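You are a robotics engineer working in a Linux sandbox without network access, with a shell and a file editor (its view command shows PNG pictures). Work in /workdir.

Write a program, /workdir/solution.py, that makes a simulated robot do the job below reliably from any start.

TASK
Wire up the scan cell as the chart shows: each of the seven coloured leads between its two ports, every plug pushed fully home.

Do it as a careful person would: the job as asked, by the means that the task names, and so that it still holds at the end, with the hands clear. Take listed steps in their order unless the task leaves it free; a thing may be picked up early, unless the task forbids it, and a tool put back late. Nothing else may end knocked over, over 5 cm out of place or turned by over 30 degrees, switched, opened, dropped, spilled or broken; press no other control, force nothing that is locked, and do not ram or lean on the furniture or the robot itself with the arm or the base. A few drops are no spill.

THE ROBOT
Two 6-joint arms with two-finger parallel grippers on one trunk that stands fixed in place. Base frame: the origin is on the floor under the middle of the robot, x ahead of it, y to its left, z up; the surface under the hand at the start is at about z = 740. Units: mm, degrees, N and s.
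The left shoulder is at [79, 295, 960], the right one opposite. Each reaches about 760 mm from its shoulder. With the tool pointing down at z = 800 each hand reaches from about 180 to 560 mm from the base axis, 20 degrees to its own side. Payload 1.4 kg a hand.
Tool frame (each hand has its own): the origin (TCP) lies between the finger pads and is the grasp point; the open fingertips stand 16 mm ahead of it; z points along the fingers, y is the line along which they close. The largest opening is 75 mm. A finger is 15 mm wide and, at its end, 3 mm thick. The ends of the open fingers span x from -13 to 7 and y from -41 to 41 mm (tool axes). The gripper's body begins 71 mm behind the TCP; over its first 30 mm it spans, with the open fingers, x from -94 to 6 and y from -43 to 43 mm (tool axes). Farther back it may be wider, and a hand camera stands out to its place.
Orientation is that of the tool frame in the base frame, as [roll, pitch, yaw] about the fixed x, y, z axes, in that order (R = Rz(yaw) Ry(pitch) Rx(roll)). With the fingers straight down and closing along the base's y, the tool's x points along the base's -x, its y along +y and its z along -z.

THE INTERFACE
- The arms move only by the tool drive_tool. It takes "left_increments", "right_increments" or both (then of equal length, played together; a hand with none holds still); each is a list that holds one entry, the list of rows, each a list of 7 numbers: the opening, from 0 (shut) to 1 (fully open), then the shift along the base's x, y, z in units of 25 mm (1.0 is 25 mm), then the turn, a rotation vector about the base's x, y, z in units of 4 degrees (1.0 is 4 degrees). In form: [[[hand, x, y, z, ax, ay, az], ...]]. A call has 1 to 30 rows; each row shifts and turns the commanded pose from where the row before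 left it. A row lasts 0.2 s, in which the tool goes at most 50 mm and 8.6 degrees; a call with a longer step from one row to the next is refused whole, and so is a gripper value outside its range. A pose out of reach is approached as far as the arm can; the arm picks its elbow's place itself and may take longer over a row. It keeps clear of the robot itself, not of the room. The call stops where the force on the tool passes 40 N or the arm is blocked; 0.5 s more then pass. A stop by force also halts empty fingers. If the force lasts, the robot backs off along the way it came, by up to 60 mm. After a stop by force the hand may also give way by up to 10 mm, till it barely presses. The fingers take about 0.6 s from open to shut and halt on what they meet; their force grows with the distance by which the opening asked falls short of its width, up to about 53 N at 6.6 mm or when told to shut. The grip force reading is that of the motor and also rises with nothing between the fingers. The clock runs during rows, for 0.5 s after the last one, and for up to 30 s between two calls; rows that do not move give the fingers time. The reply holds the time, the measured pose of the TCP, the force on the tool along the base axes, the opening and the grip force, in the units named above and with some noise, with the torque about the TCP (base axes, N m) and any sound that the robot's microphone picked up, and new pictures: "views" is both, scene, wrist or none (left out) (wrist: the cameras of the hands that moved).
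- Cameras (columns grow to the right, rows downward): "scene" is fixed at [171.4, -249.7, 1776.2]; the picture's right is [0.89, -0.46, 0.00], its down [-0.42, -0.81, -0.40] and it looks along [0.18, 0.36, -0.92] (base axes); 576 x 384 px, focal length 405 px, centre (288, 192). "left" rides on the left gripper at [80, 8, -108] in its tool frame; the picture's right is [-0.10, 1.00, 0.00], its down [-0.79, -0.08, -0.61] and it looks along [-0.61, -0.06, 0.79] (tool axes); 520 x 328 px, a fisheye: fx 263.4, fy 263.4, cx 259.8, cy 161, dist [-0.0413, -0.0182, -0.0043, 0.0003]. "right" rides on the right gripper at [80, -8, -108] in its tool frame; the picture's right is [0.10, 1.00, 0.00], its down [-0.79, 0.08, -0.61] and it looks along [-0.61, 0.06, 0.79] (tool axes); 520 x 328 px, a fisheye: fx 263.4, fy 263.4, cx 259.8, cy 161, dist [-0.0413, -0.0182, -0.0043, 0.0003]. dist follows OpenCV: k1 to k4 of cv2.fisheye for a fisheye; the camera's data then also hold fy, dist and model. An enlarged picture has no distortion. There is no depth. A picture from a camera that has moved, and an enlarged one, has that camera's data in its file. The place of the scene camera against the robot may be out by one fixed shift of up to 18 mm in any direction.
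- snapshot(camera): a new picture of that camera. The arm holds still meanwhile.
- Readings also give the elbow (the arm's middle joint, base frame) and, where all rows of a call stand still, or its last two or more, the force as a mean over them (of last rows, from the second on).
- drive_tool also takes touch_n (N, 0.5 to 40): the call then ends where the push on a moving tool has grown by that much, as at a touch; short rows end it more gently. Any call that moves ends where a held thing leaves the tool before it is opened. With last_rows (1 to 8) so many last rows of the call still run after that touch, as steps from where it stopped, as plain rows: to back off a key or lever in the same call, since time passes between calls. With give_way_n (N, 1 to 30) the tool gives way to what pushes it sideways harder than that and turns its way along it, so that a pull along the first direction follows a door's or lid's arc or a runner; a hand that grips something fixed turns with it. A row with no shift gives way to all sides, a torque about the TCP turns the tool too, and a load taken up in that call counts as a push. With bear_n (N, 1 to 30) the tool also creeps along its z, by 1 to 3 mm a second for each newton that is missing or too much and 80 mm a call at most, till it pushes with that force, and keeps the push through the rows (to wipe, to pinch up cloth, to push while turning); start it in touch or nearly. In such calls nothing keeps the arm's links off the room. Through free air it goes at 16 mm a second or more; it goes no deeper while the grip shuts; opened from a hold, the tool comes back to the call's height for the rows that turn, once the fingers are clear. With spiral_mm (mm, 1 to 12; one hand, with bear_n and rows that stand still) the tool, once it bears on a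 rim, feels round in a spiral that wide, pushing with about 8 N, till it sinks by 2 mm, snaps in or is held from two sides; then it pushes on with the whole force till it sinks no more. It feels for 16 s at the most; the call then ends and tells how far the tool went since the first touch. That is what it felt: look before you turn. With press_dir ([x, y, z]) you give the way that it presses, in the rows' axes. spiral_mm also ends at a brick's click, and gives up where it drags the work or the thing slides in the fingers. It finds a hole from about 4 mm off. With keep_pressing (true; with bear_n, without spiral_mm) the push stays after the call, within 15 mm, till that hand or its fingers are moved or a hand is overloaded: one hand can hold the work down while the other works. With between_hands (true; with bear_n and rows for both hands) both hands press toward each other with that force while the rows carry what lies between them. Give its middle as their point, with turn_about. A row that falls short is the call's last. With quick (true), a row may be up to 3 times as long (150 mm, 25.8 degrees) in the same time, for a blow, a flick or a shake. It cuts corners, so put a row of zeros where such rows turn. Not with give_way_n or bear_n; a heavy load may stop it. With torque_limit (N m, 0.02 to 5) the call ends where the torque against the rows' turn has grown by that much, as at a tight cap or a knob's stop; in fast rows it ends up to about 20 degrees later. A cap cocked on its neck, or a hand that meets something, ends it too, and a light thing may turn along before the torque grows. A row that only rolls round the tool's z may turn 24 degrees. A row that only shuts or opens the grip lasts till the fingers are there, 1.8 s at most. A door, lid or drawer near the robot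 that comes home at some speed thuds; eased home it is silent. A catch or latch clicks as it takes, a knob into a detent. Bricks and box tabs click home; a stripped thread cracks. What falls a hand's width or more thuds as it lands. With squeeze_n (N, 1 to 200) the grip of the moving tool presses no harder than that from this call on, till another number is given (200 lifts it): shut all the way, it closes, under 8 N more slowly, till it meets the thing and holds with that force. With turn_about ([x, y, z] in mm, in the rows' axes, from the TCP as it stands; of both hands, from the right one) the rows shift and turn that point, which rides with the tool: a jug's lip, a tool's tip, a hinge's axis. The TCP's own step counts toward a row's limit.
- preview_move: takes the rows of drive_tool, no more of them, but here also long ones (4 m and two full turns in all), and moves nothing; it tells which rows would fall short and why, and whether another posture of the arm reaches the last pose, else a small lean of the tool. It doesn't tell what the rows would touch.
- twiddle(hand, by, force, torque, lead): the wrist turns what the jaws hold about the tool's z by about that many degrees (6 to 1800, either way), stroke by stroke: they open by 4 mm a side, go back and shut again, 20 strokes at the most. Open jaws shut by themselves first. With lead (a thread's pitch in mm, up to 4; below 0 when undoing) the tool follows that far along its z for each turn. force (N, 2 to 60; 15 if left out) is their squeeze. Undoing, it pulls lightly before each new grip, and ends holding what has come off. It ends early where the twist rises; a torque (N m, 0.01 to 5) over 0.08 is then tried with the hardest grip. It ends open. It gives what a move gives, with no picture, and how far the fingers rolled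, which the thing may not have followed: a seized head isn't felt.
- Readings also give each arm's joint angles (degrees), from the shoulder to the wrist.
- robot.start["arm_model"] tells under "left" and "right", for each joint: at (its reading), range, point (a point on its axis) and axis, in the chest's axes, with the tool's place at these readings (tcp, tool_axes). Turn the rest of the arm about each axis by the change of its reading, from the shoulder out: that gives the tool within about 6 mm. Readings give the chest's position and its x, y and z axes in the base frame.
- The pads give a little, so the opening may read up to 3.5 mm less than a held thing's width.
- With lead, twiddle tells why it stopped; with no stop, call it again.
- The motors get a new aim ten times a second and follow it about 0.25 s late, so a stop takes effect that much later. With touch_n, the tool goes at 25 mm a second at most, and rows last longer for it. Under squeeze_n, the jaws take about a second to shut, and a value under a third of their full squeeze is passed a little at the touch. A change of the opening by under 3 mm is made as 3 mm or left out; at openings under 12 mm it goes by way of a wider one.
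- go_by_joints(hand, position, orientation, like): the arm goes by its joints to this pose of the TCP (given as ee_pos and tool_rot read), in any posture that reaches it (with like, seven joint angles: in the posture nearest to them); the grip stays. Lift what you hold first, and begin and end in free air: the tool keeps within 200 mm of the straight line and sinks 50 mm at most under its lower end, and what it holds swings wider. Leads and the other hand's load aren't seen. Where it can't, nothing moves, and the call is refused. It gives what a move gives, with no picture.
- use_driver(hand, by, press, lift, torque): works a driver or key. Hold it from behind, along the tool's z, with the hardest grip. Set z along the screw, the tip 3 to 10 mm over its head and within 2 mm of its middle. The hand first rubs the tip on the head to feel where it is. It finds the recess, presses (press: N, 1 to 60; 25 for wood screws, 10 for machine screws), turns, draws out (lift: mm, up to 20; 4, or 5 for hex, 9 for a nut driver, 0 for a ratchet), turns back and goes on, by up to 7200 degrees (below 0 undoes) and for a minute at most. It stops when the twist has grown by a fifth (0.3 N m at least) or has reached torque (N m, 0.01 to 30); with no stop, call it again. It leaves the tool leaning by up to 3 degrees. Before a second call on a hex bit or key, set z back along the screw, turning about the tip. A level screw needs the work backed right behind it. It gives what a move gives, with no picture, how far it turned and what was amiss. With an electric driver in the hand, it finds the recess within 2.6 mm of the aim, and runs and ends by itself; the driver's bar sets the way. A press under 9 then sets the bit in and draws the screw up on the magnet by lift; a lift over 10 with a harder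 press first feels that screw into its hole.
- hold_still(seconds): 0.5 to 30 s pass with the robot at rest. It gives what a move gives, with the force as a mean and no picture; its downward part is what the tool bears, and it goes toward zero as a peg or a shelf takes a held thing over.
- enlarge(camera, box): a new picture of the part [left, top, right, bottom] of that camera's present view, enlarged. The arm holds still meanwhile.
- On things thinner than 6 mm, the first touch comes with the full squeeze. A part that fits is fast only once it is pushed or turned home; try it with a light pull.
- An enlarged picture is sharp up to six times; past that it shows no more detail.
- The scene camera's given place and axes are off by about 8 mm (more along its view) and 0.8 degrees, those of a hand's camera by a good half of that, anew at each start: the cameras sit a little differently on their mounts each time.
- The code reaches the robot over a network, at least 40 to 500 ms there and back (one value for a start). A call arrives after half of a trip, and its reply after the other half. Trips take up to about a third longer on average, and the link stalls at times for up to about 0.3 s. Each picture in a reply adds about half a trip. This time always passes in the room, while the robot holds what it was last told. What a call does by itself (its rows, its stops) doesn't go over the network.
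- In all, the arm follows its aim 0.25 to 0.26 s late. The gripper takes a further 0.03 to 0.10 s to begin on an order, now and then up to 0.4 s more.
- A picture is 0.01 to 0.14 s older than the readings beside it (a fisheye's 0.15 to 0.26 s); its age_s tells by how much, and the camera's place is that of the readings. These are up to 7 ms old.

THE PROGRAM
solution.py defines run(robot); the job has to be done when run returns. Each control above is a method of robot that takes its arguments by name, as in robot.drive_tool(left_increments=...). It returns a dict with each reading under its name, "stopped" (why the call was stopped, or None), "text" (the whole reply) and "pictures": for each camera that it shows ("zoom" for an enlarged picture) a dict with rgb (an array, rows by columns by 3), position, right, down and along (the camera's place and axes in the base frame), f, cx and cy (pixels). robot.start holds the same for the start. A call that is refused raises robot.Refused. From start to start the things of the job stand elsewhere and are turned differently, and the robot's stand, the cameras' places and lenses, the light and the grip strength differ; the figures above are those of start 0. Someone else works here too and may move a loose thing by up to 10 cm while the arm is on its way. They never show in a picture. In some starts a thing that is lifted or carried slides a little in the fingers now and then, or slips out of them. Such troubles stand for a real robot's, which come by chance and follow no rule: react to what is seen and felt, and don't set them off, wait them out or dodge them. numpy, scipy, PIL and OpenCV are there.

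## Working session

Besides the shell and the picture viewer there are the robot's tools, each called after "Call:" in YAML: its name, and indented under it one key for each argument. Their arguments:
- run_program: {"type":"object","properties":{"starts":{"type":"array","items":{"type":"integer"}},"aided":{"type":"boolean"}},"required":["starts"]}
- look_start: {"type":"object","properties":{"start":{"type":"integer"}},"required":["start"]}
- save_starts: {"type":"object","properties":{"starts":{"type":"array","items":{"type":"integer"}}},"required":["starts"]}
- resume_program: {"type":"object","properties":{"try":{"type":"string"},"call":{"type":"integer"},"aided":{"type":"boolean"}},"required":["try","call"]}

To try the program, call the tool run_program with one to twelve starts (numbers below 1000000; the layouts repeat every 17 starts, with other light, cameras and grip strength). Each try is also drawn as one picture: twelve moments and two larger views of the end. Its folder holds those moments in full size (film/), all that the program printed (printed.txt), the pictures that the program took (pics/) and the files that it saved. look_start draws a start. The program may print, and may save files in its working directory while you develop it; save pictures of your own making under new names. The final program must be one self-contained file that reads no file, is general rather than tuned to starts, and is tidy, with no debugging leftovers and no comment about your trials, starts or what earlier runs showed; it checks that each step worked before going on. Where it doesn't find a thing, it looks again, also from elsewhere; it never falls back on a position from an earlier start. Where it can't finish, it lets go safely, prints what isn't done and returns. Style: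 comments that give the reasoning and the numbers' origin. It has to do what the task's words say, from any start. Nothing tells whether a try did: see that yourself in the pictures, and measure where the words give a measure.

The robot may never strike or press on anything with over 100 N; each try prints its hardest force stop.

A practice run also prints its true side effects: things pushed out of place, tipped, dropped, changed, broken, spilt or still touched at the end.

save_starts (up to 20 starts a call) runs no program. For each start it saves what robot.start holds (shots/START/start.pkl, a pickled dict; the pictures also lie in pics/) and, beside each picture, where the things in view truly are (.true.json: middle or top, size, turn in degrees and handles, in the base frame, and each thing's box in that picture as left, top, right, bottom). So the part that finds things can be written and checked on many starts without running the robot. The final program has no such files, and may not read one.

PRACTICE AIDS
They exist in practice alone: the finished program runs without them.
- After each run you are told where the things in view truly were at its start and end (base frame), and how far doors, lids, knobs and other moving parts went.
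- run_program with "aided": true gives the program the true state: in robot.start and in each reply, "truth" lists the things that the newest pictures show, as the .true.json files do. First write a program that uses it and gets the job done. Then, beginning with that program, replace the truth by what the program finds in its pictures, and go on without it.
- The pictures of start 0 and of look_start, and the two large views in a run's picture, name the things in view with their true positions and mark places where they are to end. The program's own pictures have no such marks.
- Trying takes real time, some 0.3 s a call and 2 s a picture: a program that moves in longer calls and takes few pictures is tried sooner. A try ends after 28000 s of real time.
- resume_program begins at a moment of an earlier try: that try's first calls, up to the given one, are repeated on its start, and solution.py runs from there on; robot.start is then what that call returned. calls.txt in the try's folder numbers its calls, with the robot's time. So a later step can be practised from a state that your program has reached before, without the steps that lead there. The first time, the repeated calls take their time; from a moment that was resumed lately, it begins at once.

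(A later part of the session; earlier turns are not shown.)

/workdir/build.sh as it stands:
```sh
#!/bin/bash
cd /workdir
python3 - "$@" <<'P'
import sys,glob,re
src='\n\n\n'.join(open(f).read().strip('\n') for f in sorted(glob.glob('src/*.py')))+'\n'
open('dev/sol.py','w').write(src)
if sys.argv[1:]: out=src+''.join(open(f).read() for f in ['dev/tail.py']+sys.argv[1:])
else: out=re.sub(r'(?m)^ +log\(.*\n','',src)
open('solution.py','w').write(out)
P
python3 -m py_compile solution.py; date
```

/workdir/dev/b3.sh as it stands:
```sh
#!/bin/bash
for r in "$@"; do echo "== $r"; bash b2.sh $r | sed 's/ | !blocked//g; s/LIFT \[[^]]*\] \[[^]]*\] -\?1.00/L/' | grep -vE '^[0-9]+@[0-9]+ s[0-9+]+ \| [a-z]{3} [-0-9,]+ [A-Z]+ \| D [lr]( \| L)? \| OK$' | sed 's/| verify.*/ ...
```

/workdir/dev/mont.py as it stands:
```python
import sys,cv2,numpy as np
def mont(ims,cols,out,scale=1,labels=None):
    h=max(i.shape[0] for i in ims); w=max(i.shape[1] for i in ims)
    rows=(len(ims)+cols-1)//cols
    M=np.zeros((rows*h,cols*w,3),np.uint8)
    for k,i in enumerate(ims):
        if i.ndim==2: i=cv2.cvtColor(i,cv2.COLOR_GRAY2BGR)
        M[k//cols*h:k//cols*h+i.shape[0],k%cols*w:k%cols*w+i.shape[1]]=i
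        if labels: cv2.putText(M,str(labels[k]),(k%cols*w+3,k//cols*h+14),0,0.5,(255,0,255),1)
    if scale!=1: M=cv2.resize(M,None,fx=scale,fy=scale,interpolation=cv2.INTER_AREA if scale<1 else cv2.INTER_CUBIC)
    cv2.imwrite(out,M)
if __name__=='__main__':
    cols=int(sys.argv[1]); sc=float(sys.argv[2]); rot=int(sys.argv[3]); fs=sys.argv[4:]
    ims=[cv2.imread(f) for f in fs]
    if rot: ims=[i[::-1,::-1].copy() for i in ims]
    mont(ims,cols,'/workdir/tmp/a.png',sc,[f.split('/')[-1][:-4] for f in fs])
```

```bash
cd /workdir && cat src/48_plan.py
```

```text
# ----------------------------------------------------------------- planning
# Choices are made by adding up costs. About 10 stands for one more handling of
# a plug, and 30 or more for something that is likely to go wrong.

LEAN = 32    # the arms reach the ports only with the fingers leaning this far ahead
NOSE_UP = 1.5   # a plug jams in its port if it points down at all, and the push tips it down
SPREAD = 46  # the opening that pushes a plug's neighbours out of the fingers' way
SLACK = 320  # farthest that a lead's ends may be apart: it is 430 mm long and bends at both


class Hold(NamedTuple):
    tool: np.ndarray   # where the fingers shut
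    opening: float     # until then
    sidestep: float    # how far aside they first come down, to push off a cable that hangs above
    landing: float     # how far ahead they come down, to sweep a cable off
    entry: float       # their opening as they land; if narrower, they then push neighbours apart
    crowding: float    # from 10 on, a device or another plug is in their way
    clutter: float     # from 2 on, a cable is

    def trouble(self):
        return self.crowding + self.clutter


def grasp(plug, lean=LEAN, reverse=0):
    """The tool's pose for taking a plug: the fingertips 3.5 mm under its axis, and so far
    back on the body that the fingers stay 5 mm short of the device when it is home."""
    tip = apply(plug @ turn(z=reverse), (-7.5, 0, 0)) - (0, 0, 3.5)
    # Follow the plug's slope, as far as the camera stays clear of the table.
    lean = min(lean + np.degrees(np.arcsin((plug @ turn(z=reverse))[2, 0])), LEAN + 2)
    return hand_pose((*tip[:2], max(tip[2], 3)), heading(plug) + reverse, lean)


def can_insert(arm, port):
    return arm.reaches(shift(2) @ grasp(home_pose(port), LEAN + NOSE_UP))


def can_take(arm, tool):
    return arm.reaches(tool, shift(z=65) @ tool)


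def plugging_arms(arms, plug, port):
    """The arms that can take a plug from where it lies straight to its port."""
    return [arm for arm in arms if can_insert(arm, port) and can_take(arm, grasp(plug.pose))]


def covering(port, places):
    """From 0 to 1, how badly a plug in the port would be in the fingers' way at these places.
    Its cable runs straight back for 60 mm and then bends toward the lead's other port."""
    back = np.arange(0, 160, 5)
    cable = np.c_[-back, PORT_Y[port] - port_side(port) * np.maximum(back - 60, 0) ** 2 / 260]
    gaps = norm(places[..., None, :2] - cable, axis=-1) - np.where(back < 40, BODY[1], 2)
    return np.max(ramp(gaps, 28, 18) * ramp(back, 190, 90), -1)


def enclosing(colour, places):
    """From 0 to 1, whether a wired lead would lie over or round plugs at these places. It
    forms a V of two halves that are 240 mm long with their plugs."""
    low, high = port_range(colour)
    half = (high - low) / 2
    tip = -np.sqrt(240 ** 2 - half ** 2)
    width = np.interp(places[..., 0], (tip - 30, tip, -80), (-35, 15, half))
    return ramp(np.abs(places[..., 1] - low - half) - width, 32, 8)


def burial(colour, plug):
    """A cost for wiring one lead while a plug of another still lies on the table."""
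    place = plug.pose[:3, 3]
    # A plug with a long way to go pulls the harder at a cable that lies round it.
    way = max(abs(PORT_Y[port] - place[1]) for port in LEADS[plug.colour].ports)
    cost = (enclosing(colour, place) * (1 + 4 * ramp(way, 200, 420))
            + 2 * sum(covering(port, place) for port in LEADS[colour].ports))
    # A keyed plug should be disturbed least, as it must not roll over. Any other is
    # easily laid aside if it is near an end of the row.
    if LEADS[plug.colour].connector.keyed:
        return 2 * cost + 0.1
    return cost * np.interp(abs(place[1] + 50), (250, 300), (1, 0.3))


def choose_order(table, reluctance):
    """The order of the leads that buries the fewest plugs. reluctance(colour) is a further
    cost for beginning with one."""
    colours = [colour for colour in LEADS if table.open_ports(colour) and table.missing(colour) < 2]
    pairs = {(first, later): sum(burial(first, plug) for plug in table.plugs(later))
             for first, later in permutations(colours, 2)}
    # Finish one lead at a time, so that they lie in layers and don't tangle. Put off
    # one whose plugs are hidden or lie under a loose lead.
    firsts = {colour: 40 * len(table.open_ports(colour)) + reluctance(colour)
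              + 10 * table.missing(colour)
              + sum(2 for plug in table.plugs(colour) if table.across(plug) - table.wired())
              for colour in colours}
    return min(permutations(colours), key=lambda order: (
        sum(firsts[colour] for colour in order[:1])
        + sum(pairs[pair] for pair in combinations(order, 2))))


def choose_plug(table, arms, colour, dislike):
    """The plug of a lead to take next, its port, and whether the whole lead is to be lifted
    by it on the way. dislike(plug) is a further cost."""
    plugs, ports = table.plugs(colour), table.open_ports(colour)
    if len(ports) == 1:
        return plugs[0], ports[0], False
    keyed = LEADS[colour].connector.keyed
    met = set(table.crossings(plugs[0]))
    # Lifting draws a lead out from the wired ones and undoes its twists. But a loose lead
    # that hangs in it may be carried off, and a keyed twin may land on its side.
    lifting = (16 if keyed else 4) + 25 * bool(met - table.wired())
    leaving = (100 * bool(met & table.rivals(colour)) + 18 * bool(met & table.wired())
               + 18 * any(abs(heading(plug.pose)) > 50 for plug in plugs))
    options = []
    for plug, (port, last) in product(plugs, (ports, ports[::-1])):
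        far_end, (_, y, z) = table.other_end(plug), plug.pose[:3, 3]
        inward = ramp((PORT_Y[port] - y) * table.side(plug), 90, -30)   # not away from its twin
        # Rather take one that is free, lies on top and is seen well; above all, clear a port.
        cost = (0.3 * min(body_hold(table, plug, LEAN, 0).trouble(), 30)
                + 5 * bool(table.across(plug)) - 4 * ramp(z, 8, 14) + 8 * ramp(plug.score, 0.7, 0.4)
                - 80 * plug.hangs_in_port() + dislike(plug))
        # Laid down across its twin for the other arm, it makes a loop that may become a knot.
        cost += (12 + 6 * inward) * (not plugging_arms(arms, plug, port))
        # If the twins change sides, the cable twists and may roll one over.
        swapped = table.side(plug) != port_side(port)
        cost += (20 if keyed else 2) * swapped
        options.append((cost + lifting + 8 * swapped, plug, port, True))
        if len(plugs) == 2:
            # The loop is stiff. Unless the plug goes sideways, away from its twin, it drags
            # that along under the port; and so it does when the cable runs out.
            drag = inward + ramp(norm(far_end - home_pose(port)[:3, 3]), 250, 420)
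            # Once one end is in, the other springs about if it has to be laid down on its way.
            relay = not plugging_arms(arms, plugs[plug is plugs[0]], last)
            options.append((cost + leaving + 6 * drag + 24 * relay, plug, port, False))
    return min(options, key=lambda option: option[0])[1:]


def crowding(table, neighbours, tool, opening):
    """A cost for how near the hand comes to the devices and to loose plugs. It ends up to
    3 mm off its aim; loose plugs give way."""
    points = apply(tool, hand_surface(opening))
    loose = plug_distance(points, [other.pose for other in neighbours])
    return 40 * ramp(table.clearance(points), 7, 0) ** 2 + 20 * ramp(loose, 4, -1) ** 2


def body_hold(table, plug, lean, reverse):
    """The best way of getting the fingers round a plug's body."""
    tool, neighbours = grasp(plug.pose, lean, reverse), table.others(plug)
    frame = shift(*apply(tool, TIP) - (0, 0, 3)) @ turn(z=heading(plug.pose) + reverse)
    points = grid(range(-52, 49, 2), range(-44, 45, 2), (2, 5, 8, 11, *range(15, 34, 3)))
    x, y, z = points.T
    points = apply(frame, points)[None]
    cables = np.maximum(table.foreign(plug.colour, points),
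                        occupied(table.views, plug.colour, points) * (np.abs(y) > BODY[1] + 3))[0]

    def caught(ahead, aside, opening, heights):
        return 0.5 * cables[(np.abs(x - ahead - 3) < 12) & (np.abs(y - aside) < opening / 2 + 4)
                            & heights].sum()

    holds = []
    for opening, aside in ((32, 0), (26, 0), (22, 0), (28, 3), (28, -3)):
        # The fingertips have to pass over a cable that lies alongside.
        rise = 2.5 * (caught(-3, aside, opening, (abs(x) < 7) & (abs(y) > BODY[1]) & (z < 4)) > 1)
        goal = shift(*aside * frame[:2, 1], rise) @ tool
        near = (crowding(table, neighbours, goal, opening) + rise
                + 30 / (opening / 2 - abs(aside) - BODY[1]) ** 2 + 0.2 * (32 - opening))
        for landing in (0, 8, -8, 16, -16, 24, -24, 32):
            path = crowding(table, neighbours, shift(*landing * frame[:2, 0]) @ goal, opening)
            holds.append(Hold(goal, opening, 0, landing, opening,
                              near + abs(landing) * (0.1 + 0.05 * path),
                              caught(landing, aside, opening, z > 6)))
        for sidestep in (-24, -16, 16, 24):
            path = crowding(table, neighbours, shift(*sidestep * frame[:2, 1], 15) @ goal, opening)
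            holds.append(Hold(goal, opening, sidestep, 0, opening,
                              near + path + 0.15 * abs(sidestep),
                              caught(0, aside + sidestep, opening, z > 19)
                              + caught(0, aside, opening, (z > 6) & (z < 19))))
    # Beside boot or nose there is room even where the body touches another one.
    nose = 20 if LEADS[plug.colour].connector.keyed else 14
    for landing, entry in zip((-24, 28), (nose, 14) if reverse else (14, nose)):
        path = crowding(table, neighbours, shift(*landing * frame[:2, 0]) @ tool, entry)
        wide = crowding(table, [], shift(*landing * frame[:2, 0]) @ tool, SPREAD)
        holds.append(Hold(tool, 26, 0, landing, entry,
                          8 + path + max(wide, crowding(table, [], tool, 26)),
                          caught(landing, 0, entry - 4, (z > 0) & (np.abs(x - 7.5) > BODY[0] + 2))))
    return min(holds, key=Hold.trouble)


def trace(table, plug):
    """Frames along a plug's cable, every 5 mm from its boot on, with x toward the plug."""
    frame = (flat(plug.pose) @ shift(z=plug.pose[2, 3])
             @ turn(y=-np.degrees(np.arcsin(plug.pose[2, 0]))) @ shift(-BODY[0] - 7))
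    bends = grid(0, range(-20, 21, 10), range(-30, 31, 3))
    ahead = grid(range(-20, -3, 4), (-1.5, 0, 1.5), 0)
    frames = []
    for _ in range(28):
        frames.append(frame)
        points = np.array([apply(frame @ turn(*bend), ahead) for bend in bends])
        # Where the pictures leave it open, a cable runs straight on and sinks to the table.
        scores = (occupied(table.views, plug.colour, points).mean(1)
                  - 0.1 * (norm(bends, axis=1) / 30) ** 2 - 0.02 * np.abs(points[:, 2, 2] - 2))
        frame = frame @ turn(*0.7 * bends[scores.argmax()]) @ shift(-5)
    return frames


def cable_holds(table, plug):
    """Ways of taking a plug by its cable. The nearer to the plug, the better it follows."""
    opening = 14
    points = grid(range(-12, 13, 2), range(-10, 11, 2), range(0, 31, 3))
    own = (np.abs(points[:, 1]) < 5) & (points[:, 2] < 20)
    holds = []
    for i, frame in enumerate(trace(table, plug)[2:]):
        x, y, z = frame[:3, 3]
        near = apply(flat(frame) @ shift(z=max(z - 3, 2)), points)[None]
        cable = occupied(table.views, plug.colour, near)[0]
        caught = np.maximum(table.foreign(plug.colour, near)[0], cable * ~own).sum()
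        unseen = 10 * ramp(cable[own & (points[:, 2] < 9)].sum(), 15, 5)
        for lean in (LEAN, 10, -10):
            tool = hand_pose((x, y, max(z - 5, 0.5) + 2 * (lean < 0)),
                             (heading(frame) + 90) % 180 - 90, lean)
            holds.append(Hold(tool, opening, 0, 0, opening,
                              crowding(table, table.others(plug), tool, opening),
                              0.5 * caught + unseen + 0.4 * i + 0.03 * abs(lean - 10)))
    return holds


def clutter(table, plug, poses):
    """How much of other leads would be round a plug at each of these poses."""
    around = grid(range(-24, 17, 4), range(-20, 21, 4), (-4.5, 3.5, 9.5, 19.5))
    points = around @ poses[:, :3, :3].transpose(0, 2, 1) + poses[:, None, :3, 3]
    return table.foreign(plug.colour, points) @ np.where(around[:, 2] < 0, 0.4, 1.0)


def place_costs(table, plug, poses):
    """How bad it would be to leave a plug at each of these poses."""
    places, costs = poses[:, :3, 3], clutter(table, plug, poses)
    for other in table.others(plug):
        along, aside, _ = apply(inv(flat(other.pose)), places).T
        if other.colour == plug.colour:
            # Its twin follows lengthwise; and laid across that, it would spring back onto it.
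            aside *= np.sign((inv(flat(other.pose)) @ plug.pose)[1, 3])
            costs += 30 * ramp(aside, 50, 25) * ramp(aside, -140, -80)
        else:
            costs += 30 * ramp(np.hypot(along / 2, aside), 45, 25)
    for port in PORT_Y:
        costs += (30 if port in table.seated else 2) * covering(port, places)
    # Keep off the devices, the robot's platform and the table's ends, 585 mm from its middle.
    costs += 0.5 * np.maximum(np.abs(places[:, :2] - (-135, -50)) - (60, 510), 0).sum(1)
    if len(table.open_ports(plug.colour)) == 1:
        # With one end in, the lead would be under strain far back or far off.
        costs += (0.08 * np.maximum(-100 - places[:, 0], 0)
                  + 0.5 * np.maximum(norm(places - table.other_end(plug), axis=1) - SLACK + 20, 0))
    return costs


def staging_place(table, arms, arm, plug, held, port):
    """Where an arm is to lay a plug down, so that one that reaches the port can take it."""
    takers = [other for other in arms if can_insert(other, port)]
    poses = np.array([shift(*spot) for spot in
                      grid(range(-190, -69, 20), range(-480, 380, 10), BODY[2])])
    ys = poses[:, 1, 3]
    # The arms reach 170 mm past the robot's middle at most: skip the rest unchecked.
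    poses = poses[(arm.sign * (arm.middle() - ys) < 170)
                  & np.any([other.sign * (arm.middle() - ys) < 130 for other in takers], 0)]
    costs = (place_costs(table, plug, poses) + 0.02 * np.abs(poses[:, 1, 3] - PORT_Y[port])
             + 0.08 * norm((poses - plug.pose)[:, :2, 3], axis=1))
    poses = poses[np.argsort(costs)]
    for place in poses[:80]:
        # Once let go, the cable may turn the plug and draw it back a little.
        sprung = [place @ shift(10, -20 * other.sign) @ turn(z=25 * other.sign) for other in takers]
        if can_take(arm, place @ inv(held)) and any(map(can_take, takers, map(grasp, sprung))):
            return place
    # The wrist can't turn it all the way at once: turn it as far as it goes.
    for yaw in np.sign(heading(plug.pose)) * np.arange(20, abs(heading(plug.pose)) - 20, 20):
        for place in poses[:8] @ turn(z=yaw):
            if can_take(arm, place @ inv(held)):
                return place
    return None


def refuges(table, plug, earlier):
    """Places to lay a plug at, so that the earlier leads won't bury it, and their costs."""
    start = plug.pose[:3, 3]
    # It goes away from its twin and across no other lead, since either would tangle them.
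    spots = grid(range(-170, -69, 20), start[1] + table.side(plug) * np.arange(0, 220, 10), BODY[2])
    ways = np.linspace(start, spots, 80, axis=1) - (0, 0, 3)
    # It swings about the bend of its lead, and springs back a little.
    bend = apply(flat(plug.pose), (-240, 0, 0))
    yaws = np.clip(np.degrees(np.arctan2(*(spots - bend).T[1::-1])), -25, 25)
    poses = np.array([shift(*spot) @ turn(z=yaw) for spot, yaw in zip(spots, yaws)])
    return poses, (place_costs(table, plug, poses) + 30 * table.foreign(plug.colour, ways).max(1)
                   + 0.03 * norm(spots - start, axis=1)
                   + 0.1 * np.abs(norm(spots - bend, axis=1) - 240)
                   + sum(weight * enclosing(colour, spots - (0, way * table.side(plug), 0))
                         for colour in earlier for way, weight in ((0, 30), (30, 6))))


def choose_shift(table, arms, order, colours):
    """A lead can be drawn out from under wired ones as long as one of its plugs is free. If
    the first in the order would put an end to that for one of these colours, give the arm,
    the plug to be laid aside and the place for it."""
    for colour in colours:
        plugs, earlier = table.plugs(colour), order[:order.index(colour)]
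        buried = np.array([[enclosing(first, plug.pose[:3, 3]) > 0.5 for plug in plugs]
                           for first in earlier])
        # Moved about under a wired lead, it could knot itself round that.
        if (len(plugs) < 2 or not buried[0].any() or not buried.any(0).all()
                or table.wired() & set(table.crossings(plugs[0]))):
            continue
        options = [(cost, plug, place) for plug in plugs
                   for place, cost in zip(*refuges(table, plug, earlier)) if cost < 18]
        for _, plug, place in sorted(options, key=lambda option: option[0]):
            arm = arms[int(place[1, 3] < arms[0].middle())]
            if can_take(arm, grasp(plug.pose)) and can_take(arm, shift(15) @ grasp(place)):
                return arm, plug, place
    return None


def way_out(table, arm, plug, tool, whim):
    """The shift by which a hand that has a plug, or its cable, brings it into the open."""
    ways = grid(range(-120, 121, 15), range(-120, 121, 15), 0)
    ways = ways[np.abs(norm(ways, axis=1) - 85) < 50]
    poses = np.array([shift(*way[:2], BODY[2]) @ flat(plug.pose) for way in ways])
    # By more than a stub of its cable, a plug can only be pulled.
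    stub = (apply(tool, TIP) - plug.pose[:3, 3]) * (1, 1, 0)
    costs = (place_costs(table, plug, poses) + 0.04 * np.abs(norm(ways, axis=1) - 60)
             + 60 * ramp(norm(stub), 40, 100) * (1 - unit(ways) @ unit(stub))
             + [whim() for _ in ways])
    for way in ways[np.argsort(costs)][:60]:
        end = shift(*way) @ tool
        if arm.reaches(end) and table.clearance(apply(end, hand_surface(16))) > 3:
            return way
    return None


def carry_path(start, goal, far_end):
    """Poses by which a plug goes from start to goal. For a long way it rises as high as the
    cable allows: that draws the loop out from among the other leads, instead of sweeping
    them along. It comes down behind the goal, so that the cable trails backward."""
    way = between(start, goal)
    scale = ramp(abs(way[1]), 40, 160)
    path = []
    for part, back, up in ((0, 0.5, 0.85), (0.5, 0.5, 0.85), (0.9, 0.7, 0.6), (1, 0.9, 0)):
        x, y, _ = start[:3, 3] + part * way[:3]
        spare = np.sqrt(max(SLACK ** 2 - (y - far_end[1]) ** 2, 0))
        x += scale * min(0, max(far_end[0] + 26 - back * spare, -200) - x)
        spare = np.sqrt(max(spare ** 2 - (far_end[0] + 26 - x) ** 2, 0))
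        turned = moved(start, way * min(1, part + 0.5))
        path.append(pose(turned[:3, :3], (x, y, max(65, scale * spare * up / 0.85))))
    return path + [goal]


def landing_place(table, plug, port):
    """Where a plug's twin is to be let down from the air, if the plug goes on to this port."""
    side = port_side(port)
    spots = grid(range(-205, -129, 15), PORT_Y[port] - side * np.arange(110, 261, 10), BODY[2])
    poses = np.array([shift(*spot) @ turn(z=-60 * side) for spot in spots])
    # It may end some centimetres off. Beyond the lead's ports it would lie on a rival.
    costs = (np.mean([clutter(table, plug, shift(*way) @ poses)
                      for way in grid((-20, 20), (-30, 0, 30), 0)], 0)
             + 0.1 * np.abs(spots[:, 1] - np.clip(spots[:, 1], *port_range(plug.colour)))
             - 0.03 * spots[:, 0])
    return poses[np.argmin(costs)]


def aloft(arm, x, y, z):
    """The tool high above a place, or as near to that as the arm's own side allows. Only
    with the fingers level does it get so high."""
    y = arm.middle() + arm.sign * np.clip(arm.sign * (y - arm.middle()), -60, 430)
    return hand_pose((x, y, z), 0, np.interp(z, (100, 300, 450), (LEAN, 75, 92)))
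```

```bash
cd /workdir && bash build.sh dev/none.py
```

```text
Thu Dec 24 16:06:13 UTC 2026
```

Call:
run_program:
  starts: [157,158,159,160,161,162,163,164,165,166,167,168]

```text
start 157: the program ran to its end; ended at 1066 s after 492 calls; force stops 0; side effects: none; picture: runs/034_start157/film.png
truly, at the start (base frame, mm): blue lead middle [289.0, 269.0, 743.0]; blue plug middle [419.0, 300.0, 746.0], turned -79.0 degrees; blue plug middle [415.0, 283.0, 746.0], turned -78.0 degrees; yellow lead middle [327.0, -46.0, 743.0]; yellow plug middle [455.0, -11.0, 746.0], turned -84.0 degrees; yellow plug middle [459.0, -53.0, 746.0], turned -84.0 degrees; green lead middle [349.0, 460.0, 743.0]; green plug middle [479.0, 434.0, 746.0], turned -111.0 degrees; green plug middle [464.0, 394.0, 746.0], turned -111.0 degrees; orange lead middle [376.0, 212.0, 743.0]; orange plug middle [506.0, 229.0, 746.0], turned -87.0 degrees; orange plug middle [507.0, 187.0, 746.0], turned -93.0 degrees; purple lead middle [344.0, -287.0, 743.0]; purple plug middle [474.0, -284.0, 746.0], turned -98.0 degrees; purple plug middle [468.0, -326.0, 746.0], turned -98.0 degrees; red lead middle [363.0, 92.0, 743.0]
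truly, at the end (base frame, mm): blue lead middle [431.0, 314.0, 754.0]; blue plug middle [545.0, 426.0, 772.0], turned -89.0 degrees; blue plug middle [545.0, 195.0, 772.0], turned -90.0 degrees; yellow lead middle [441.0, 271.0, 755.0]; yellow plug middle [545.0, 155.0, 772.0], turned -90.0 degrees; yellow plug middle [545.0, 384.0, 772.0], turned -90.0 degrees; green lead middle [423.0, 220.0, 758.0]; green plug middle [545.0, 290.0, 772.0], turned -90.0 degrees; green plug middle [545.0, 115.0, 772.0], turned -90.0 degrees; orange lead middle [421.0, -4.0, 755.0]; orange plug middle [545.0, 75.0, 772.0], turned -90.0 degrees; orange plug middle [545.0, -95.0, 771.0], turned -90.0 degrees; purple lead middle [428.0, -72.0, 752.0]; purple plug middle [542.0, 34.0, 773.0], turned -88.0 degrees; purple plug middle [542.0, -179.0, 772.0], turned -90.0 degrees; red lead middle [440.0, -151.0, 755.0]

start 158: the program ran to its end; ended at 914 s after 498 calls; force stops 0; side effects: none; picture: runs/034_start158/film.png
truly, at the start (base frame, mm): blue lead middle [345.0, 201.0, 743.0]; blue plug middle [477.0, 211.0, 746.0], turned -95.0 degrees; blue plug middle [474.0, 169.0, 746.0], turned -95.0 degrees; yellow lead middle [381.0, -147.0, 743.0]; yellow plug middle [512.0, -130.0, 746.0], turned -92.0 degrees; yellow plug middle [511.0, -172.0, 746.0], turned -92.0 degrees; green lead middle [342.0, 273.0, 743.0]; green plug middle [470.0, 309.0, 746.0], turned -84.0 degrees; green plug middle [474.0, 267.0, 746.0], turned -84.0 degrees; orange lead middle [363.0, 113.0, 743.0]; orange plug middle [494.0, 130.0, 746.0], turned -92.0 degrees; orange plug middle [493.0, 88.0, 746.0], turned -92.0 degrees; purple lead middle [371.0, -344.0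, 743.0]; purple plug middle [500.0, -336.0, 746.0], turned -96.0 degrees; purple plug middle [496.0, -378.0, 746.0], turned -96.0 degrees; red lead middle [342.0, -23.0, 743.0]
truly, at the end (base frame, mm): blue lead middle [430.0, 259.0, 753.0]; blue plug middle [545.0, 376.0, 772.0], turned -90.0 degrees; blue plug middle [545.0, 145.0, 772.0], turned -90.0 degrees; yellow lead middle [428.0, 220.0, 757.0]; yellow plug middle [545.0, 334.0, 772.0], turned -90.0 degrees; yellow plug middle [545.0, 105.0, 772.0], turned -90.0 degrees; green lead middle [421.0, 149.0, 755.0]; green plug middle [545.0, 240.0, 772.0], turned -90.0 degrees; green plug middle [545.0, 65.0, 772.0], turned -90.0 degrees; orange lead middle [421.0, -63.0, 755.0]; orange plug middle [545.0, 25.0, 772.0], turned -90.0 degrees; orange plug middle [545.0, -145.0, 772.0], turned -90.0 degrees; purple lead middle [448.0, -121.0, 751.0]; purple plug middle [542.0, -15.0, 772.0], turned -90.0 degrees; purple plug middle [542.0, -229.0, 772.0], turned -90.0 degrees; red lead middle [454.0, -201.0, 762.0]

start 159: the program ran to its end; ended at 886 s after 472 calls; force stops 0; side effects: none; picture: runs/034_start159/film.png
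truly, at the start (base frame, mm): blue lead middle [371.0, 262.0, 744.0]; blue plug middle [497.0, 263.0, 746.0], turned -101.0 degrees; blue plug middle [502.0, 223.0, 746.0], turned -99.0 degrees; yellow lead middle [298.0, -38.0, 743.0]; yellow plug middle [430.0, -28.0, 746.0], turned -95.0 degrees; yellow plug middle [426.0, -70.0, 746.0], turned -95.0 degrees; green lead middle [321.0, 314.0, 744.0]; green plug middle [442.0, 375.0, 746.0], turned -72.0 degrees; green plug middle [449.0, 335.0, 746.0], turned -71.0 degrees; orange lead middle [382.0, 98.0, 743.0]; orange plug middle [498.0, 161.0, 746.0], turned -71.0 degrees; orange plug middle [512.0, 122.0, 746.0], turned -71.0 degrees; purple lead middle [340.0, -391.0, 743.0]; purple plug middle [434.0, -301.0, 746.0], turned -56.0 degrees; purple plug middle [458.0, -336.0, 746.0], turned -56.0 degrees; red lead middle [378.0, -21.0, 744.0]
truly, at the end (base frame, mm): blue lead middle [430.0, 312.0, 752.0]; blue plug middle [545.0, 426.0, 772.0], turned -90.0 degrees; blue plug middle [545.0, 195.0, 772.0], turned -90.0 degrees; yellow lead middle [465.0, 256.0, 763.0]; yellow plug middle [545.0, 155.0, 772.0], turned -90.0 degrees; yellow plug middle [545.0, 384.0, 772.0], turned -90.0 degrees; green lead middle [422.0, 198.0, 764.0]; green plug middle [545.0, 290.0, 772.0], turned 167.0 degrees; green plug middle [545.0, 115.0, 772.0], turned 175.0 degrees; orange lead middle [421.0, -8.0, 756.0]; orange plug middle [545.0, 75.0, 772.0], turned -90.0 degrees; orange plug middle [545.0, -95.0, 772.0], turned -90.0 degrees; purple lead middle [428.0, -72.0, 752.0]; purple plug middle [542.0, 34.0, 772.0], turned -89.0 degrees; purple plug middle [542.0, -179.0, 772.0], turned -90.0 degrees; red lead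 middle [450.0, -148.0, 765.0]

start 160: the program ran to its end; ended at 1794 s after 869 calls; force stops 1, the hardest at 54 N; side effects: none; picture: runs/034_start160/film.png
truly, at the start (base frame, mm): blue lead middle [276.0, 101.0, 744.0]; blue plug middle [385.0, 176.0, 746.0], turned -62.0 degrees; blue plug middle [403.0, 138.0, 747.0], turned -65.0 degrees; yellow lead middle [336.0, -67.0, 745.0]; yellow plug middle [458.0, -119.0, 746.0], turned -122.0 degrees; yellow plug middle [435.0, -155.0, 746.0], turned -118.0 degrees; green lead middle [390.0, 212.0, 743.0]; green plug middle [499.0, 179.0, 746.0], turned -89.0 degrees; green plug middle [500.0, 137.0, 746.0], turned -89.0 degrees; orange lead middle [378.0, 85.0, 743.0]; orange plug middle [511.0, 83.0, 746.0], turned -100.0 degrees; orange plug middle [502.0, 42.0, 746.0], turned -100.0 degrees; purple lead middle [350.0, -353.0, 743.0]; purple plug middle [477.0, -378.0, 746.0], turned -110.0 degrees; purple plug middle [463.0, -417.0, 746.0], turned -110.0 degrees; red lead middle [376.0, -42.0, 745.0]
truly, at the end (base frame, mm): blue lead middle [432.0, 194.0, 762.0]; blue plug middle [545.0, 95.0, 772.0], turned 90.0 degrees; blue plug middle [545.0, 326.0, 772.0], turned 90.0 degrees; yellow lead middle [439.0, 163.0, 763.0]; yellow plug middle [545.0, 55.0, 772.0], turned -91.0 degrees; yellow plug middle [545.0, 284.0, 772.0], turned -90.0 degrees; green lead middle [426.0, 119.0, 759.0]; green plug middle [545.0, 190.0, 772.0], turned -90.0 degrees; green plug middle [545.0, 15.0, 772.0], turned -90.0 degrees; orange lead middle [421.0, -113.0, 756.0]; orange plug middle [545.0, -25.0, 772.0], turned -90.0 degrees; orange plug middle [545.0, -195.0, 772.0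], turned -90.0 degrees; purple lead middle [428.0, -172.0, 751.0]; purple plug middle [542.0, -65.0, 772.0], turned -90.0 degrees; purple plug middle [542.0, -279.0, 772.0], turned -90.0 degrees; red lead middle [451.0, -252.0, 760.0]

start 161: the program ran to its end; ended at 1173 s after 586 calls; force stops 0; side effects: none; picture: runs/034_start161/film.png
truly, at the start (base frame, mm): blue lead middle [284.0, 209.0, 743.0]; blue plug middle [401.0, 270.0, 746.0], turned -72.0 degrees; blue plug middle [414.0, 230.0, 746.0], turned -72.0 degrees; yellow lead middle [370.0, -33.0, 743.0]; yellow plug middle [500.0, -6.0, 746.0], turned -88.0 degrees; yellow plug middle [502.0, -48.0, 746.0], turned -88.0 degrees; green lead middle [309.0, 312.0, 743.0]; green plug middle [418.0, 387.0, 746.0], turned -64.0 degrees; green plug middle [437.0, 349.0, 746.0], turned -64.0 degrees; orange lead middle [382.0, 212.0, 747.0]; orange plug middle [501.0, 157.0, 746.0], turned -125.0 degrees; orange plug middle [477.0, 122.0, 746.0], turned -125.0 degrees; purple lead middle [277.0, -322.0, 743.0]; purple plug middle [382.0, -245.0, 746.0], turned -63.0 degrees; purple plug middle [401.0, -283.0, 746.0], turned -63.0 degrees; red lead middle [357.0, 34.0, 743.0]
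truly, at the end (base frame, mm): blue lead middle [430.0, 306.0, 753.0]; blue plug middle [545.0, 426.0, 772.0], turned -90.0 degrees; blue plug middle [545.0, 195.0, 772.0], turned -90.0 degrees; yellow lead middle [445.0, 265.0, 759.0]; yellow plug middle [545.0, 155.0, 772.0], turned -90.0 degrees; yellow plug middle [545.0, 384.0, 772.0], turned -89.0 degrees; green lead middle [422.0, 214.0, 758.0]; green plug middle [545.0, 290.0, 772.0], turned -90.0 degrees; green plug middle [545.0, 115.0, 772.0], turned -90.0 degrees; orange lead middle [432.0, -33.0, 762.0]; orange plug middle [545.0, -95.0, 772.0], turned 90.0 degrees; orange plug middle [545.0, 75.0, 772.0], turned -90.0 degrees; purple lead middle [427.0, -68.0, 754.0]; purple plug middle [542.0, 35.0, 772.0], turned -90.0 degrees; purple plug middle [542.0, -179.0, 772.0], turned -90.0 degrees; red lead middle [441.0, -157.0, 752.0]

start 162: the program ran to its end; ended at 1276 s after 532 calls; force stops 0; side effects: none; picture: runs/034_start162/film.png
truly, at the start (base frame, mm): blue lead middle [331.0, 305.0, 743.0]; blue plug middle [446.0, 370.0, 746.0], turned -69.0 degrees; blue plug middle [461.0, 331.0, 746.0], turned -69.0 degrees; yellow lead middle [379.0, -94.0, 746.0]; yellow plug middle [486.0, -23.0, 746.0], turned -63.0 degrees; yellow plug middle [506.0, -60.0, 746.0], turned -63.0 degrees; green lead middle [377.0, 479.0, 743.0]; green plug middle [508.0, 493.0, 746.0], turned -93.0 degrees; green plug middle [506.0, 451.0, 746.0], turned -93.0 degrees; orange lead middle [326.0, 202.0, 744.0]; orange plug middle [442.0, 264.0, 746.0], turned -72.0 degrees; orange plug middle [457.0, 224.0, 746.0], turned -69.0 degrees; purple lead middle [313.0, -229.0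, 743.0]; purple plug middle [440.0, -202.0, 746.0], turned -88.0 degrees; purple plug middle [442.0, -244.0, 746.0], turned -88.0 degrees; red lead middle [314.0, 213.0, 745.0]
truly, at the end (base frame, mm): blue lead middle [429.0, 362.0, 753.0]; blue plug middle [545.0, 476.0, 772.0], turned -90.0 degrees; blue plug middle [545.0, 245.0, 772.0], turned -90.0 degrees; yellow lead middle [427.0, 321.0, 758.0]; yellow plug middle [545.0, 434.0, 772.0], turned -90.0 degrees; yellow plug middle [545.0, 205.0, 772.0], turned -90.0 degrees; green lead middle [421.0, 252.0, 755.0]; green plug middle [545.0, 340.0, 772.0], turned -90.0 degrees; green plug middle [545.0, 165.0, 772.0], turned -90.0 degrees; orange lead middle [465.0, 61.0, 784.0]; orange plug middle [545.0, 125.0, 772.0], turned -158.0 degrees; orange plug middle [545.0, -45.0, 772.0], turned -90.0 degrees; purple lead middle [427.0, -21.0, 753.0]; purple plug middle [542.0, 85.0, 772.0], turned -90.0 degrees; purple plug middle [542.0, -129.0, 772.0], turned -90.0 degrees; red lead middle [445.0, -88.0, 764.0]

start 163: the program ran to its end; ended at 896 s after 463 calls; force stops 0; side effects: none; picture: runs/034_start163/film.png
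truly, at the start (base frame, mm): blue lead middle [323.0, 151.0, 743.0]; blue plug middle [435.0, 221.0, 746.0], turned -67.0 degrees; blue plug middle [451.0, 182.0, 746.0], turned -67.0 degrees; yellow lead middle [347.0, -223.0, 743.0]; yellow plug middle [452.0, -142.0, 746.0], turned -62.0 degrees; yellow plug middle [472.0, -179.0, 746.0], turned -62.0 degrees; green lead middle [377.0, 289.0, 743.0]; green plug middle [500.0, 338.0, 746.0], turned -78.0 degrees; green plug middle [509.0, 297.0, 746.0], turned -78.0 degrees; orange lead middle [358.0, 34.0, 743.0]; orange plug middle [487.0, 59.0, 746.0], turned -88.0 degrees; orange plug middle [489.0, 17.0, 746.0], turned -88.0 degrees; purple lead middle [364.0, -423.0, 743.0]; purple plug middle [492.0, -402.0, 746.0], turned -90.0 degrees; purple plug middle [492.0, -444.0, 746.0], turned -90.0 degrees; red lead middle [330.0, -144.0, 743.0]
truly, at the end (base frame, mm): blue lead middle [429.0, 212.0, 755.0]; blue plug middle [545.0, 326.0, 772.0], turned -90.0 degrees; blue plug middle [544.0, 95.0, 773.0], turned -90.0 degrees; yellow lead middle [430.0, 173.0, 754.0]; yellow plug middle [545.0, 284.0, 772.0], turned -90.0 degrees; yellow plug middle [545.0, 55.0, 772.0], turned -91.0 degrees; green lead middle [421.0, 105.0, 756.0]; green plug middle [545.0, 190.0, 772.0], turned -90.0 degrees; green plug middle [545.0, 15.0, 772.0], turned -90.0 degrees; orange lead middle [422.0, -105.0, 752.0]; orange plug middle [545.0, -25.0, 772.0], turned -90.0 degrees; orange plug middle [545.0, -195.0, 772.0], turned -90.0 degrees; purple lead middle [447.0, -170.0, 752.0]; purple plug middle [542.0, -65.0, 772.0], turned -90.0 degrees; purple plug middle [542.0, -279.0, 772.0], turned -90.0 degrees; red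 lead middle [440.0, -251.0, 754.0]

start 164: the program ran to its end; ended at 1260 s after 579 calls; force stops 0; side effects: none; picture: runs/034_start164/film.png
truly, at the start (base frame, mm): blue lead middle [363.0, 45.0, 745.0]; blue plug middle [469.0, 121.0, 746.0], turned -67.0 degrees; blue plug middle [490.0, 84.0, 747.0], turned -64.0 degrees; yellow lead middle [291.0, -219.0, 743.0]; yellow plug middle [411.0, -162.0, 746.0], turned -74.0 degrees; yellow plug middle [423.0, -202.0, 746.0], turned -74.0 degrees; green lead middle [371.0, 216.0, 743.0]; green plug middle [501.0, 242.0, 746.0], turned -88.0 degrees; green plug middle [503.0, 200.0, 746.0], turned -88.0 degrees; orange lead middle [365.0, 46.0, 744.0]; orange plug middle [491.0, 8.0, 746.0], turned -114.0 degrees; orange plug middle [474.0, -30.0, 746.0], turned -115.0 degrees; purple lead middle [331.0, -330.0, 744.0]; purple plug middle [445.0, -391.0, 746.0], turned -128.0 degrees; purple plug middle [419.0, -425.0, 746.0], turned -127.0 degrees; red lead middle [392.0, -130.0, 743.0]
truly, at the end (base frame, mm): blue lead middle [430.0, 153.0, 759.0]; blue plug middle [544.0, 275.0, 772.0], turned -88.0 degrees; blue plug middle [544.0, 45.0, 772.0], turned -90.0 degrees; yellow lead middle [429.0, 118.0, 754.0]; yellow plug middle [545.0, 234.0, 772.0], turned -90.0 degrees; yellow plug middle [545.0, 5.0, 772.0], turned -90.0 degrees; green lead middle [421.0, 47.0, 756.0]; green plug middle [545.0, 140.0, 772.0], turned -90.0 degrees; green plug middle [545.0, -35.0, 772.0], turned -90.0 degrees; orange lead middle [421.0, -156.0, 754.0]; orange plug middle [545.0, -75.0, 772.0], turned -90.0 degrees; orange plug middle [545.0, -245.0, 772.0], turned -90.0 degrees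; purple lead middle [435.0, -246.0, 770.0]; purple plug middle [542.0, -115.0, 772.0], turned -90.0 degrees; purple plug middle [542.0, -329.0, 772.0], turned -90.0 degrees; red lead middle [443.0, -293.0, 761.0]

start 165: the program ran to its end; ended at 978 s after 455 calls; force stops 0; side effects: none; picture: runs/034_start165/film.png
truly, at the start (base frame, mm): blue lead middle [300.0, 189.0, 743.0]; blue plug middle [431.0, 172.0, 746.0], turned -106.0 degrees; blue plug middle [419.0, 132.0, 746.0], turned -106.0 degrees; yellow lead middle [315.0, -116.0, 744.0]; yellow plug middle [436.0, -161.0, 746.0], turned -118.0 degrees; yellow plug middle [422.0, -197.0, 746.0], turned -122.0 degrees; green lead middle [368.0, 257.0, 743.0]; green plug middle [494.0, 299.0, 746.0], turned -81.0 degrees; green plug middle [501.0, 258.0, 746.0], turned -81.0 degrees; orange lead middle [304.0, 13.0, 743.0]; orange plug middle [418.0, 79.0, 746.0], turned -67.0 degrees; orange plug middle [434.0, 40.0, 746.0], turned -70.0 degrees; purple lead middle [307.0, -397.0, 743.0]; purple plug middle [437.0, -392.0, 746.0], turned -97.0 degrees; purple plug middle [432.0, -434.0, 746.0], turned -97.0 degrees; red lead middle [319.0, -53.0, 743.0]
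truly, at the end (base frame, mm): blue lead middle [429.0, 212.0, 753.0]; blue plug middle [545.0, 326.0, 772.0], turned -90.0 degrees; blue plug middle [544.0, 95.0, 771.0], turned -90.0 degrees; yellow lead middle [429.0, 171.0, 754.0]; yellow plug middle [545.0, 284.0, 772.0], turned -90.0 degrees; yellow plug middle [545.0, 55.0, 772.0], turned -90.0 degrees; green lead middle [421.0, 104.0, 755.0]; green plug middle [545.0, 190.0, 772.0], turned -90.0 degrees; green plug middle [545.0, 15.0, 772.0], turned -90.0 degrees; orange lead middle [421.0, -114.0, 756.0]; orange plug middle [545.0, -25.0, 772.0], turned -90.0 degrees; orange plug middle [545.0, -195.0, 772.0], turned -90.0 degrees; purple lead middle [448.0, -173.0, 751.0]; purple plug middle [542.0, -65.0, 772.0], turned -90.0 degrees; purple plug middle [542.0, -279.0, 772.0], turned -90.0 degrees; red lead middle [475.0, -258.0, 758.0]

start 166: the program ran to its end; ended at 901 s after 447 calls; force stops 0; side effects: none; picture: runs/034_start166/film.png
truly, at the start (base frame, mm): blue lead middle [379.0, 333.0, 744.0]; blue plug middle [509.0, 298.0, 746.0], turned -117.0 degrees; blue plug middle [483.0, 253.0, 746.0], turned -113.0 degrees; yellow lead middle [328.0, -66.0, 743.0]; yellow plug middle [459.0, -47.0, 746.0], turned -91.0 degrees; yellow plug middle [458.0, -89.0, 746.0], turned -91.0 degrees; green lead middle [334.0, 313.0, 743.0]; green plug middle [438.0, 398.0, 747.0], turned -60.0 degrees; green plug middle [456.0, 361.0, 747.0], turned -59.0 degrees; orange lead middle [292.0, 131.0, 743.0]; orange plug middle [430.0, 148.0, 746.0], turned -84.0 degrees; orange plug middle [413.0, 113.0, 746.0], turned -82.0 degrees; purple lead middle [376.0, -279.0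, 743.0]; purple plug middle [498.0, -321.0, 746.0], turned -118.0 degrees; purple plug middle [478.0, -358.0, 746.0], turned -118.0 degrees; red lead middle [348.0, 52.0, 743.0]
truly, at the end (base frame, mm): blue lead middle [431.0, 314.0, 763.0]; blue plug middle [544.0, 425.0, 772.0], turned -87.0 degrees; blue plug middle [544.0, 195.0, 772.0], turned 90.0 degrees; yellow lead middle [447.0, 268.0, 759.0]; yellow plug middle [545.0, 155.0, 772.0], turned -90.0 degrees; yellow plug middle [545.0, 384.0, 772.0], turned -90.0 degrees; green lead middle [431.0, 192.0, 770.0]; green plug middle [545.0, 290.0, 772.0], turned 90.0 degrees; green plug middle [545.0, 114.0, 772.0], turned -89.0 degrees; orange lead middle [422.0, -11.0, 753.0]; orange plug middle [545.0, 75.0, 772.0], turned -90.0 degrees; orange plug middle [545.0, -95.0, 772.0], turned -90.0 degrees; purple lead middle [427.0, -72.0, 754.0]; purple plug middle [542.0, 35.0, 772.0], turned -90.0 degrees; purple plug middle [542.0, -179.0, 772.0], turned -90.0 degrees; red lead middle [442.0, -151.0, 751.0]

start 167: the program ran to its end; ended at 1090 s after 554 calls; force stops 1, the hardest at 40 N; side effects: none; picture: runs/034_start167/film.png
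truly, at the start (base frame, mm): blue lead middle [365.0, 224.0, 743.0]; blue plug middle [486.0, 170.0, 746.0], turned -123.0 degrees; blue plug middle [463.0, 135.0, 746.0], turned -123.0 degrees; yellow lead middle [275.0, -112.0, 743.0]; yellow plug middle [407.0, -116.0, 746.0], turned -101.0 degrees; yellow plug middle [399.0, -157.0, 746.0], turned -101.0 degrees; green lead middle [340.0, 312.0, 743.0]; green plug middle [469.0, 281.0, 746.0], turned -113.0 degrees; green plug middle [452.0, 242.0, 746.0], turned -113.0 degrees; orange lead middle [379.0, 20.0, 743.0]; orange plug middle [496.0, 82.0, 746.0], turned -71.0 degrees; orange plug middle [510.0, 42.0, 746.0], turned -71.0 degrees; purple lead middle [280.0, -312.0, 743.0]; purple plug middle [406.0, -341.0, 746.0], turned -112.0 degrees; purple plug middle [391.0, -380.0, 746.0], turned -112.0 degrees; red lead middle [382.0, -111.0, 743.0]
truly, at the end (base frame, mm): blue lead middle [429.0, 212.0, 753.0]; blue plug middle [545.0, 326.0, 772.0], turned -90.0 degrees; blue plug middle [544.0, 95.0, 772.0], turned -90.0 degrees; yellow lead middle [428.0, 177.0, 756.0]; yellow plug middle [545.0, 284.0, 772.0], turned -90.0 degrees; yellow plug middle [545.0, 55.0, 772.0], turned -90.0 degrees; green lead middle [421.0, 101.0, 755.0]; green plug middle [545.0, 190.0, 772.0], turned -90.0 degrees; green plug middle [545.0, 15.0, 772.0], turned -90.0 degrees; orange lead middle [421.0, -114.0, 756.0]; orange plug middle [545.0, -25.0, 772.0], turned -90.0 degrees; orange plug middle [545.0, -195.0, 772.0], turned -90.0 degrees; purple lead middle [427.0, -170.0, 755.0]; purple plug middle [542.0, -65.0, 772.0], turned -90.0 degrees; purple plug middle [542.0, -279.0, 772.0], turned -90.0 degrees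; red lead middle [440.0, -249.0, 757.0]

start 168: the program ran to its end; ended at 1029 s after 522 calls; force stops 0; side effects: none; picture: runs/034_start168/film.png
truly, at the start (base frame, mm): blue lead middle [348.0, 297.0, 743.0]; blue plug middle [482.0, 310.0, 746.0], turned -103.0 degrees; blue plug middle [472.0, 269.0, 746.0], turned -103.0 degrees; yellow lead middle [306.0, -43.0, 743.0]; yellow plug middle [437.0, -23.0, 746.0], turned -90.0 degrees; yellow plug middle [436.0, -65.0, 746.0], turned -90.0 degrees; green lead middle [260.0, 424.0, 742.0]; green plug middle [379.0, 365.0, 746.0], turned -126.0 degrees; green plug middle [354.0, 331.0, 746.0], turned -126.0 degrees; orange lead middle [346.0, 184.0, 743.0]; orange plug middle [478.0, 186.0, 746.0], turned -98.0 degrees; orange plug middle [472.0, 145.0, 746.0], turned -98.0 degrees; purple lead middle [332.0, -334.0, 743.0]; purple plug middle [439.0, -260.0, 746.0], turned -65.0 degrees; purple plug middle [457.0, -298.0, 746.0], turned -65.0 degrees; red lead middle [322.0, 65.0, 743.0]
truly, at the end (base frame, mm): blue lead middle [430.0, 307.0, 753.0]; blue plug middle [545.0, 426.0, 772.0], turned -90.0 degrees; blue plug middle [544.0, 195.0, 772.0], turned -91.0 degrees; yellow lead middle [440.0, 256.0, 765.0]; yellow plug middle [545.0, 155.0, 771.0], turned -90.0 degrees; yellow plug middle [545.0, 384.0, 772.0], turned -90.0 degrees; green lead middle [434.0, 202.0, 756.0]; green plug middle [545.0, 115.0, 772.0], turned -91.0 degrees; green plug middle [545.0, 290.0, 772.0], turned -90.0 degrees; orange lead middle [421.0, -8.0, 755.0]; orange plug middle [545.0, 75.0, 772.0], turned -90.0 degrees; orange plug middle [545.0, -95.0, 772.0], turned -90.0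 degrees; purple lead middle [429.0, -71.0, 750.0]; purple plug middle [542.0, 35.0, 772.0], turned -90.0 degrees; purple plug middle [542.0, -179.0, 772.0], turned -90.0 degrees; red lead middle [451.0, -152.0, 761.0]
```

```bash
cd /workdir && grep -l -i "not done\|CRASH\|Traceback" runs/034_*/printed.txt runs/034_*/out.txt; cat dev/fin.py; cat dev/b4.sh; ls runs/034_start160 | head -20
```

```text
import sys,glob,cv2,numpy as np
sys.path.insert(0,'/workdir/dev')
from mont import mont
out=sys.argv[1]; idx=[int(i) for i in sys.argv[2].split(',')]; sc=float(sys.argv[3])
ims=[];lab=[]
for r in sys.argv[4:]:
    fs=sorted(glob.glob(f'/workdir/runs/{r}/pics/*_zoom.png'),key=lambda f:int(f.split('/')[-1].split('_')[0]))[-8:]
    for i in idx:
        ims.append(cv2.imread(fs[i])[::-1,::-1].copy()); lab.append(r[4:]+' '+fs[i].split('/')[-1][:-9])
mont(ims,len(idx),out,sc,lab)
#!/bin/bash
bash b3.sh "$@" | sed -E 's/ \| top \[-?[0-4] -?[0-4] -?[0-5]\] [0-9.]*//; s/ \| hold [^|]*\| / | /' | grep -vE '^[0-9]+@[0-9]+ s[0-9+]+ \| [a-z]{3} [-0-9,]+ [A-Z]+ \| D [lr]( \| L)? \| OK$' | grep -vE 'CLEAR[^|]*\| to \[[^]]*\]( \| hold[^|]*)?$' | cut -c1-220
calls.txt
film
film.png
log.pkl
out.txt
pics
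printed.txt
solution.py
```

```bash
cd /workdir && python3 dev/fin.py tmp/a.png 4,6,7 0.6 034_start157 034_start158 034_start159 034_start160 034_start161 034_start162 034_start163 034_start164 034_start165 034_start166 034_start167 034_start168; ls -la tmp/a.png
```

```text
-rw-r--r-- 1 agent agent 5060414 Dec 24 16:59 tmp/a.png
```

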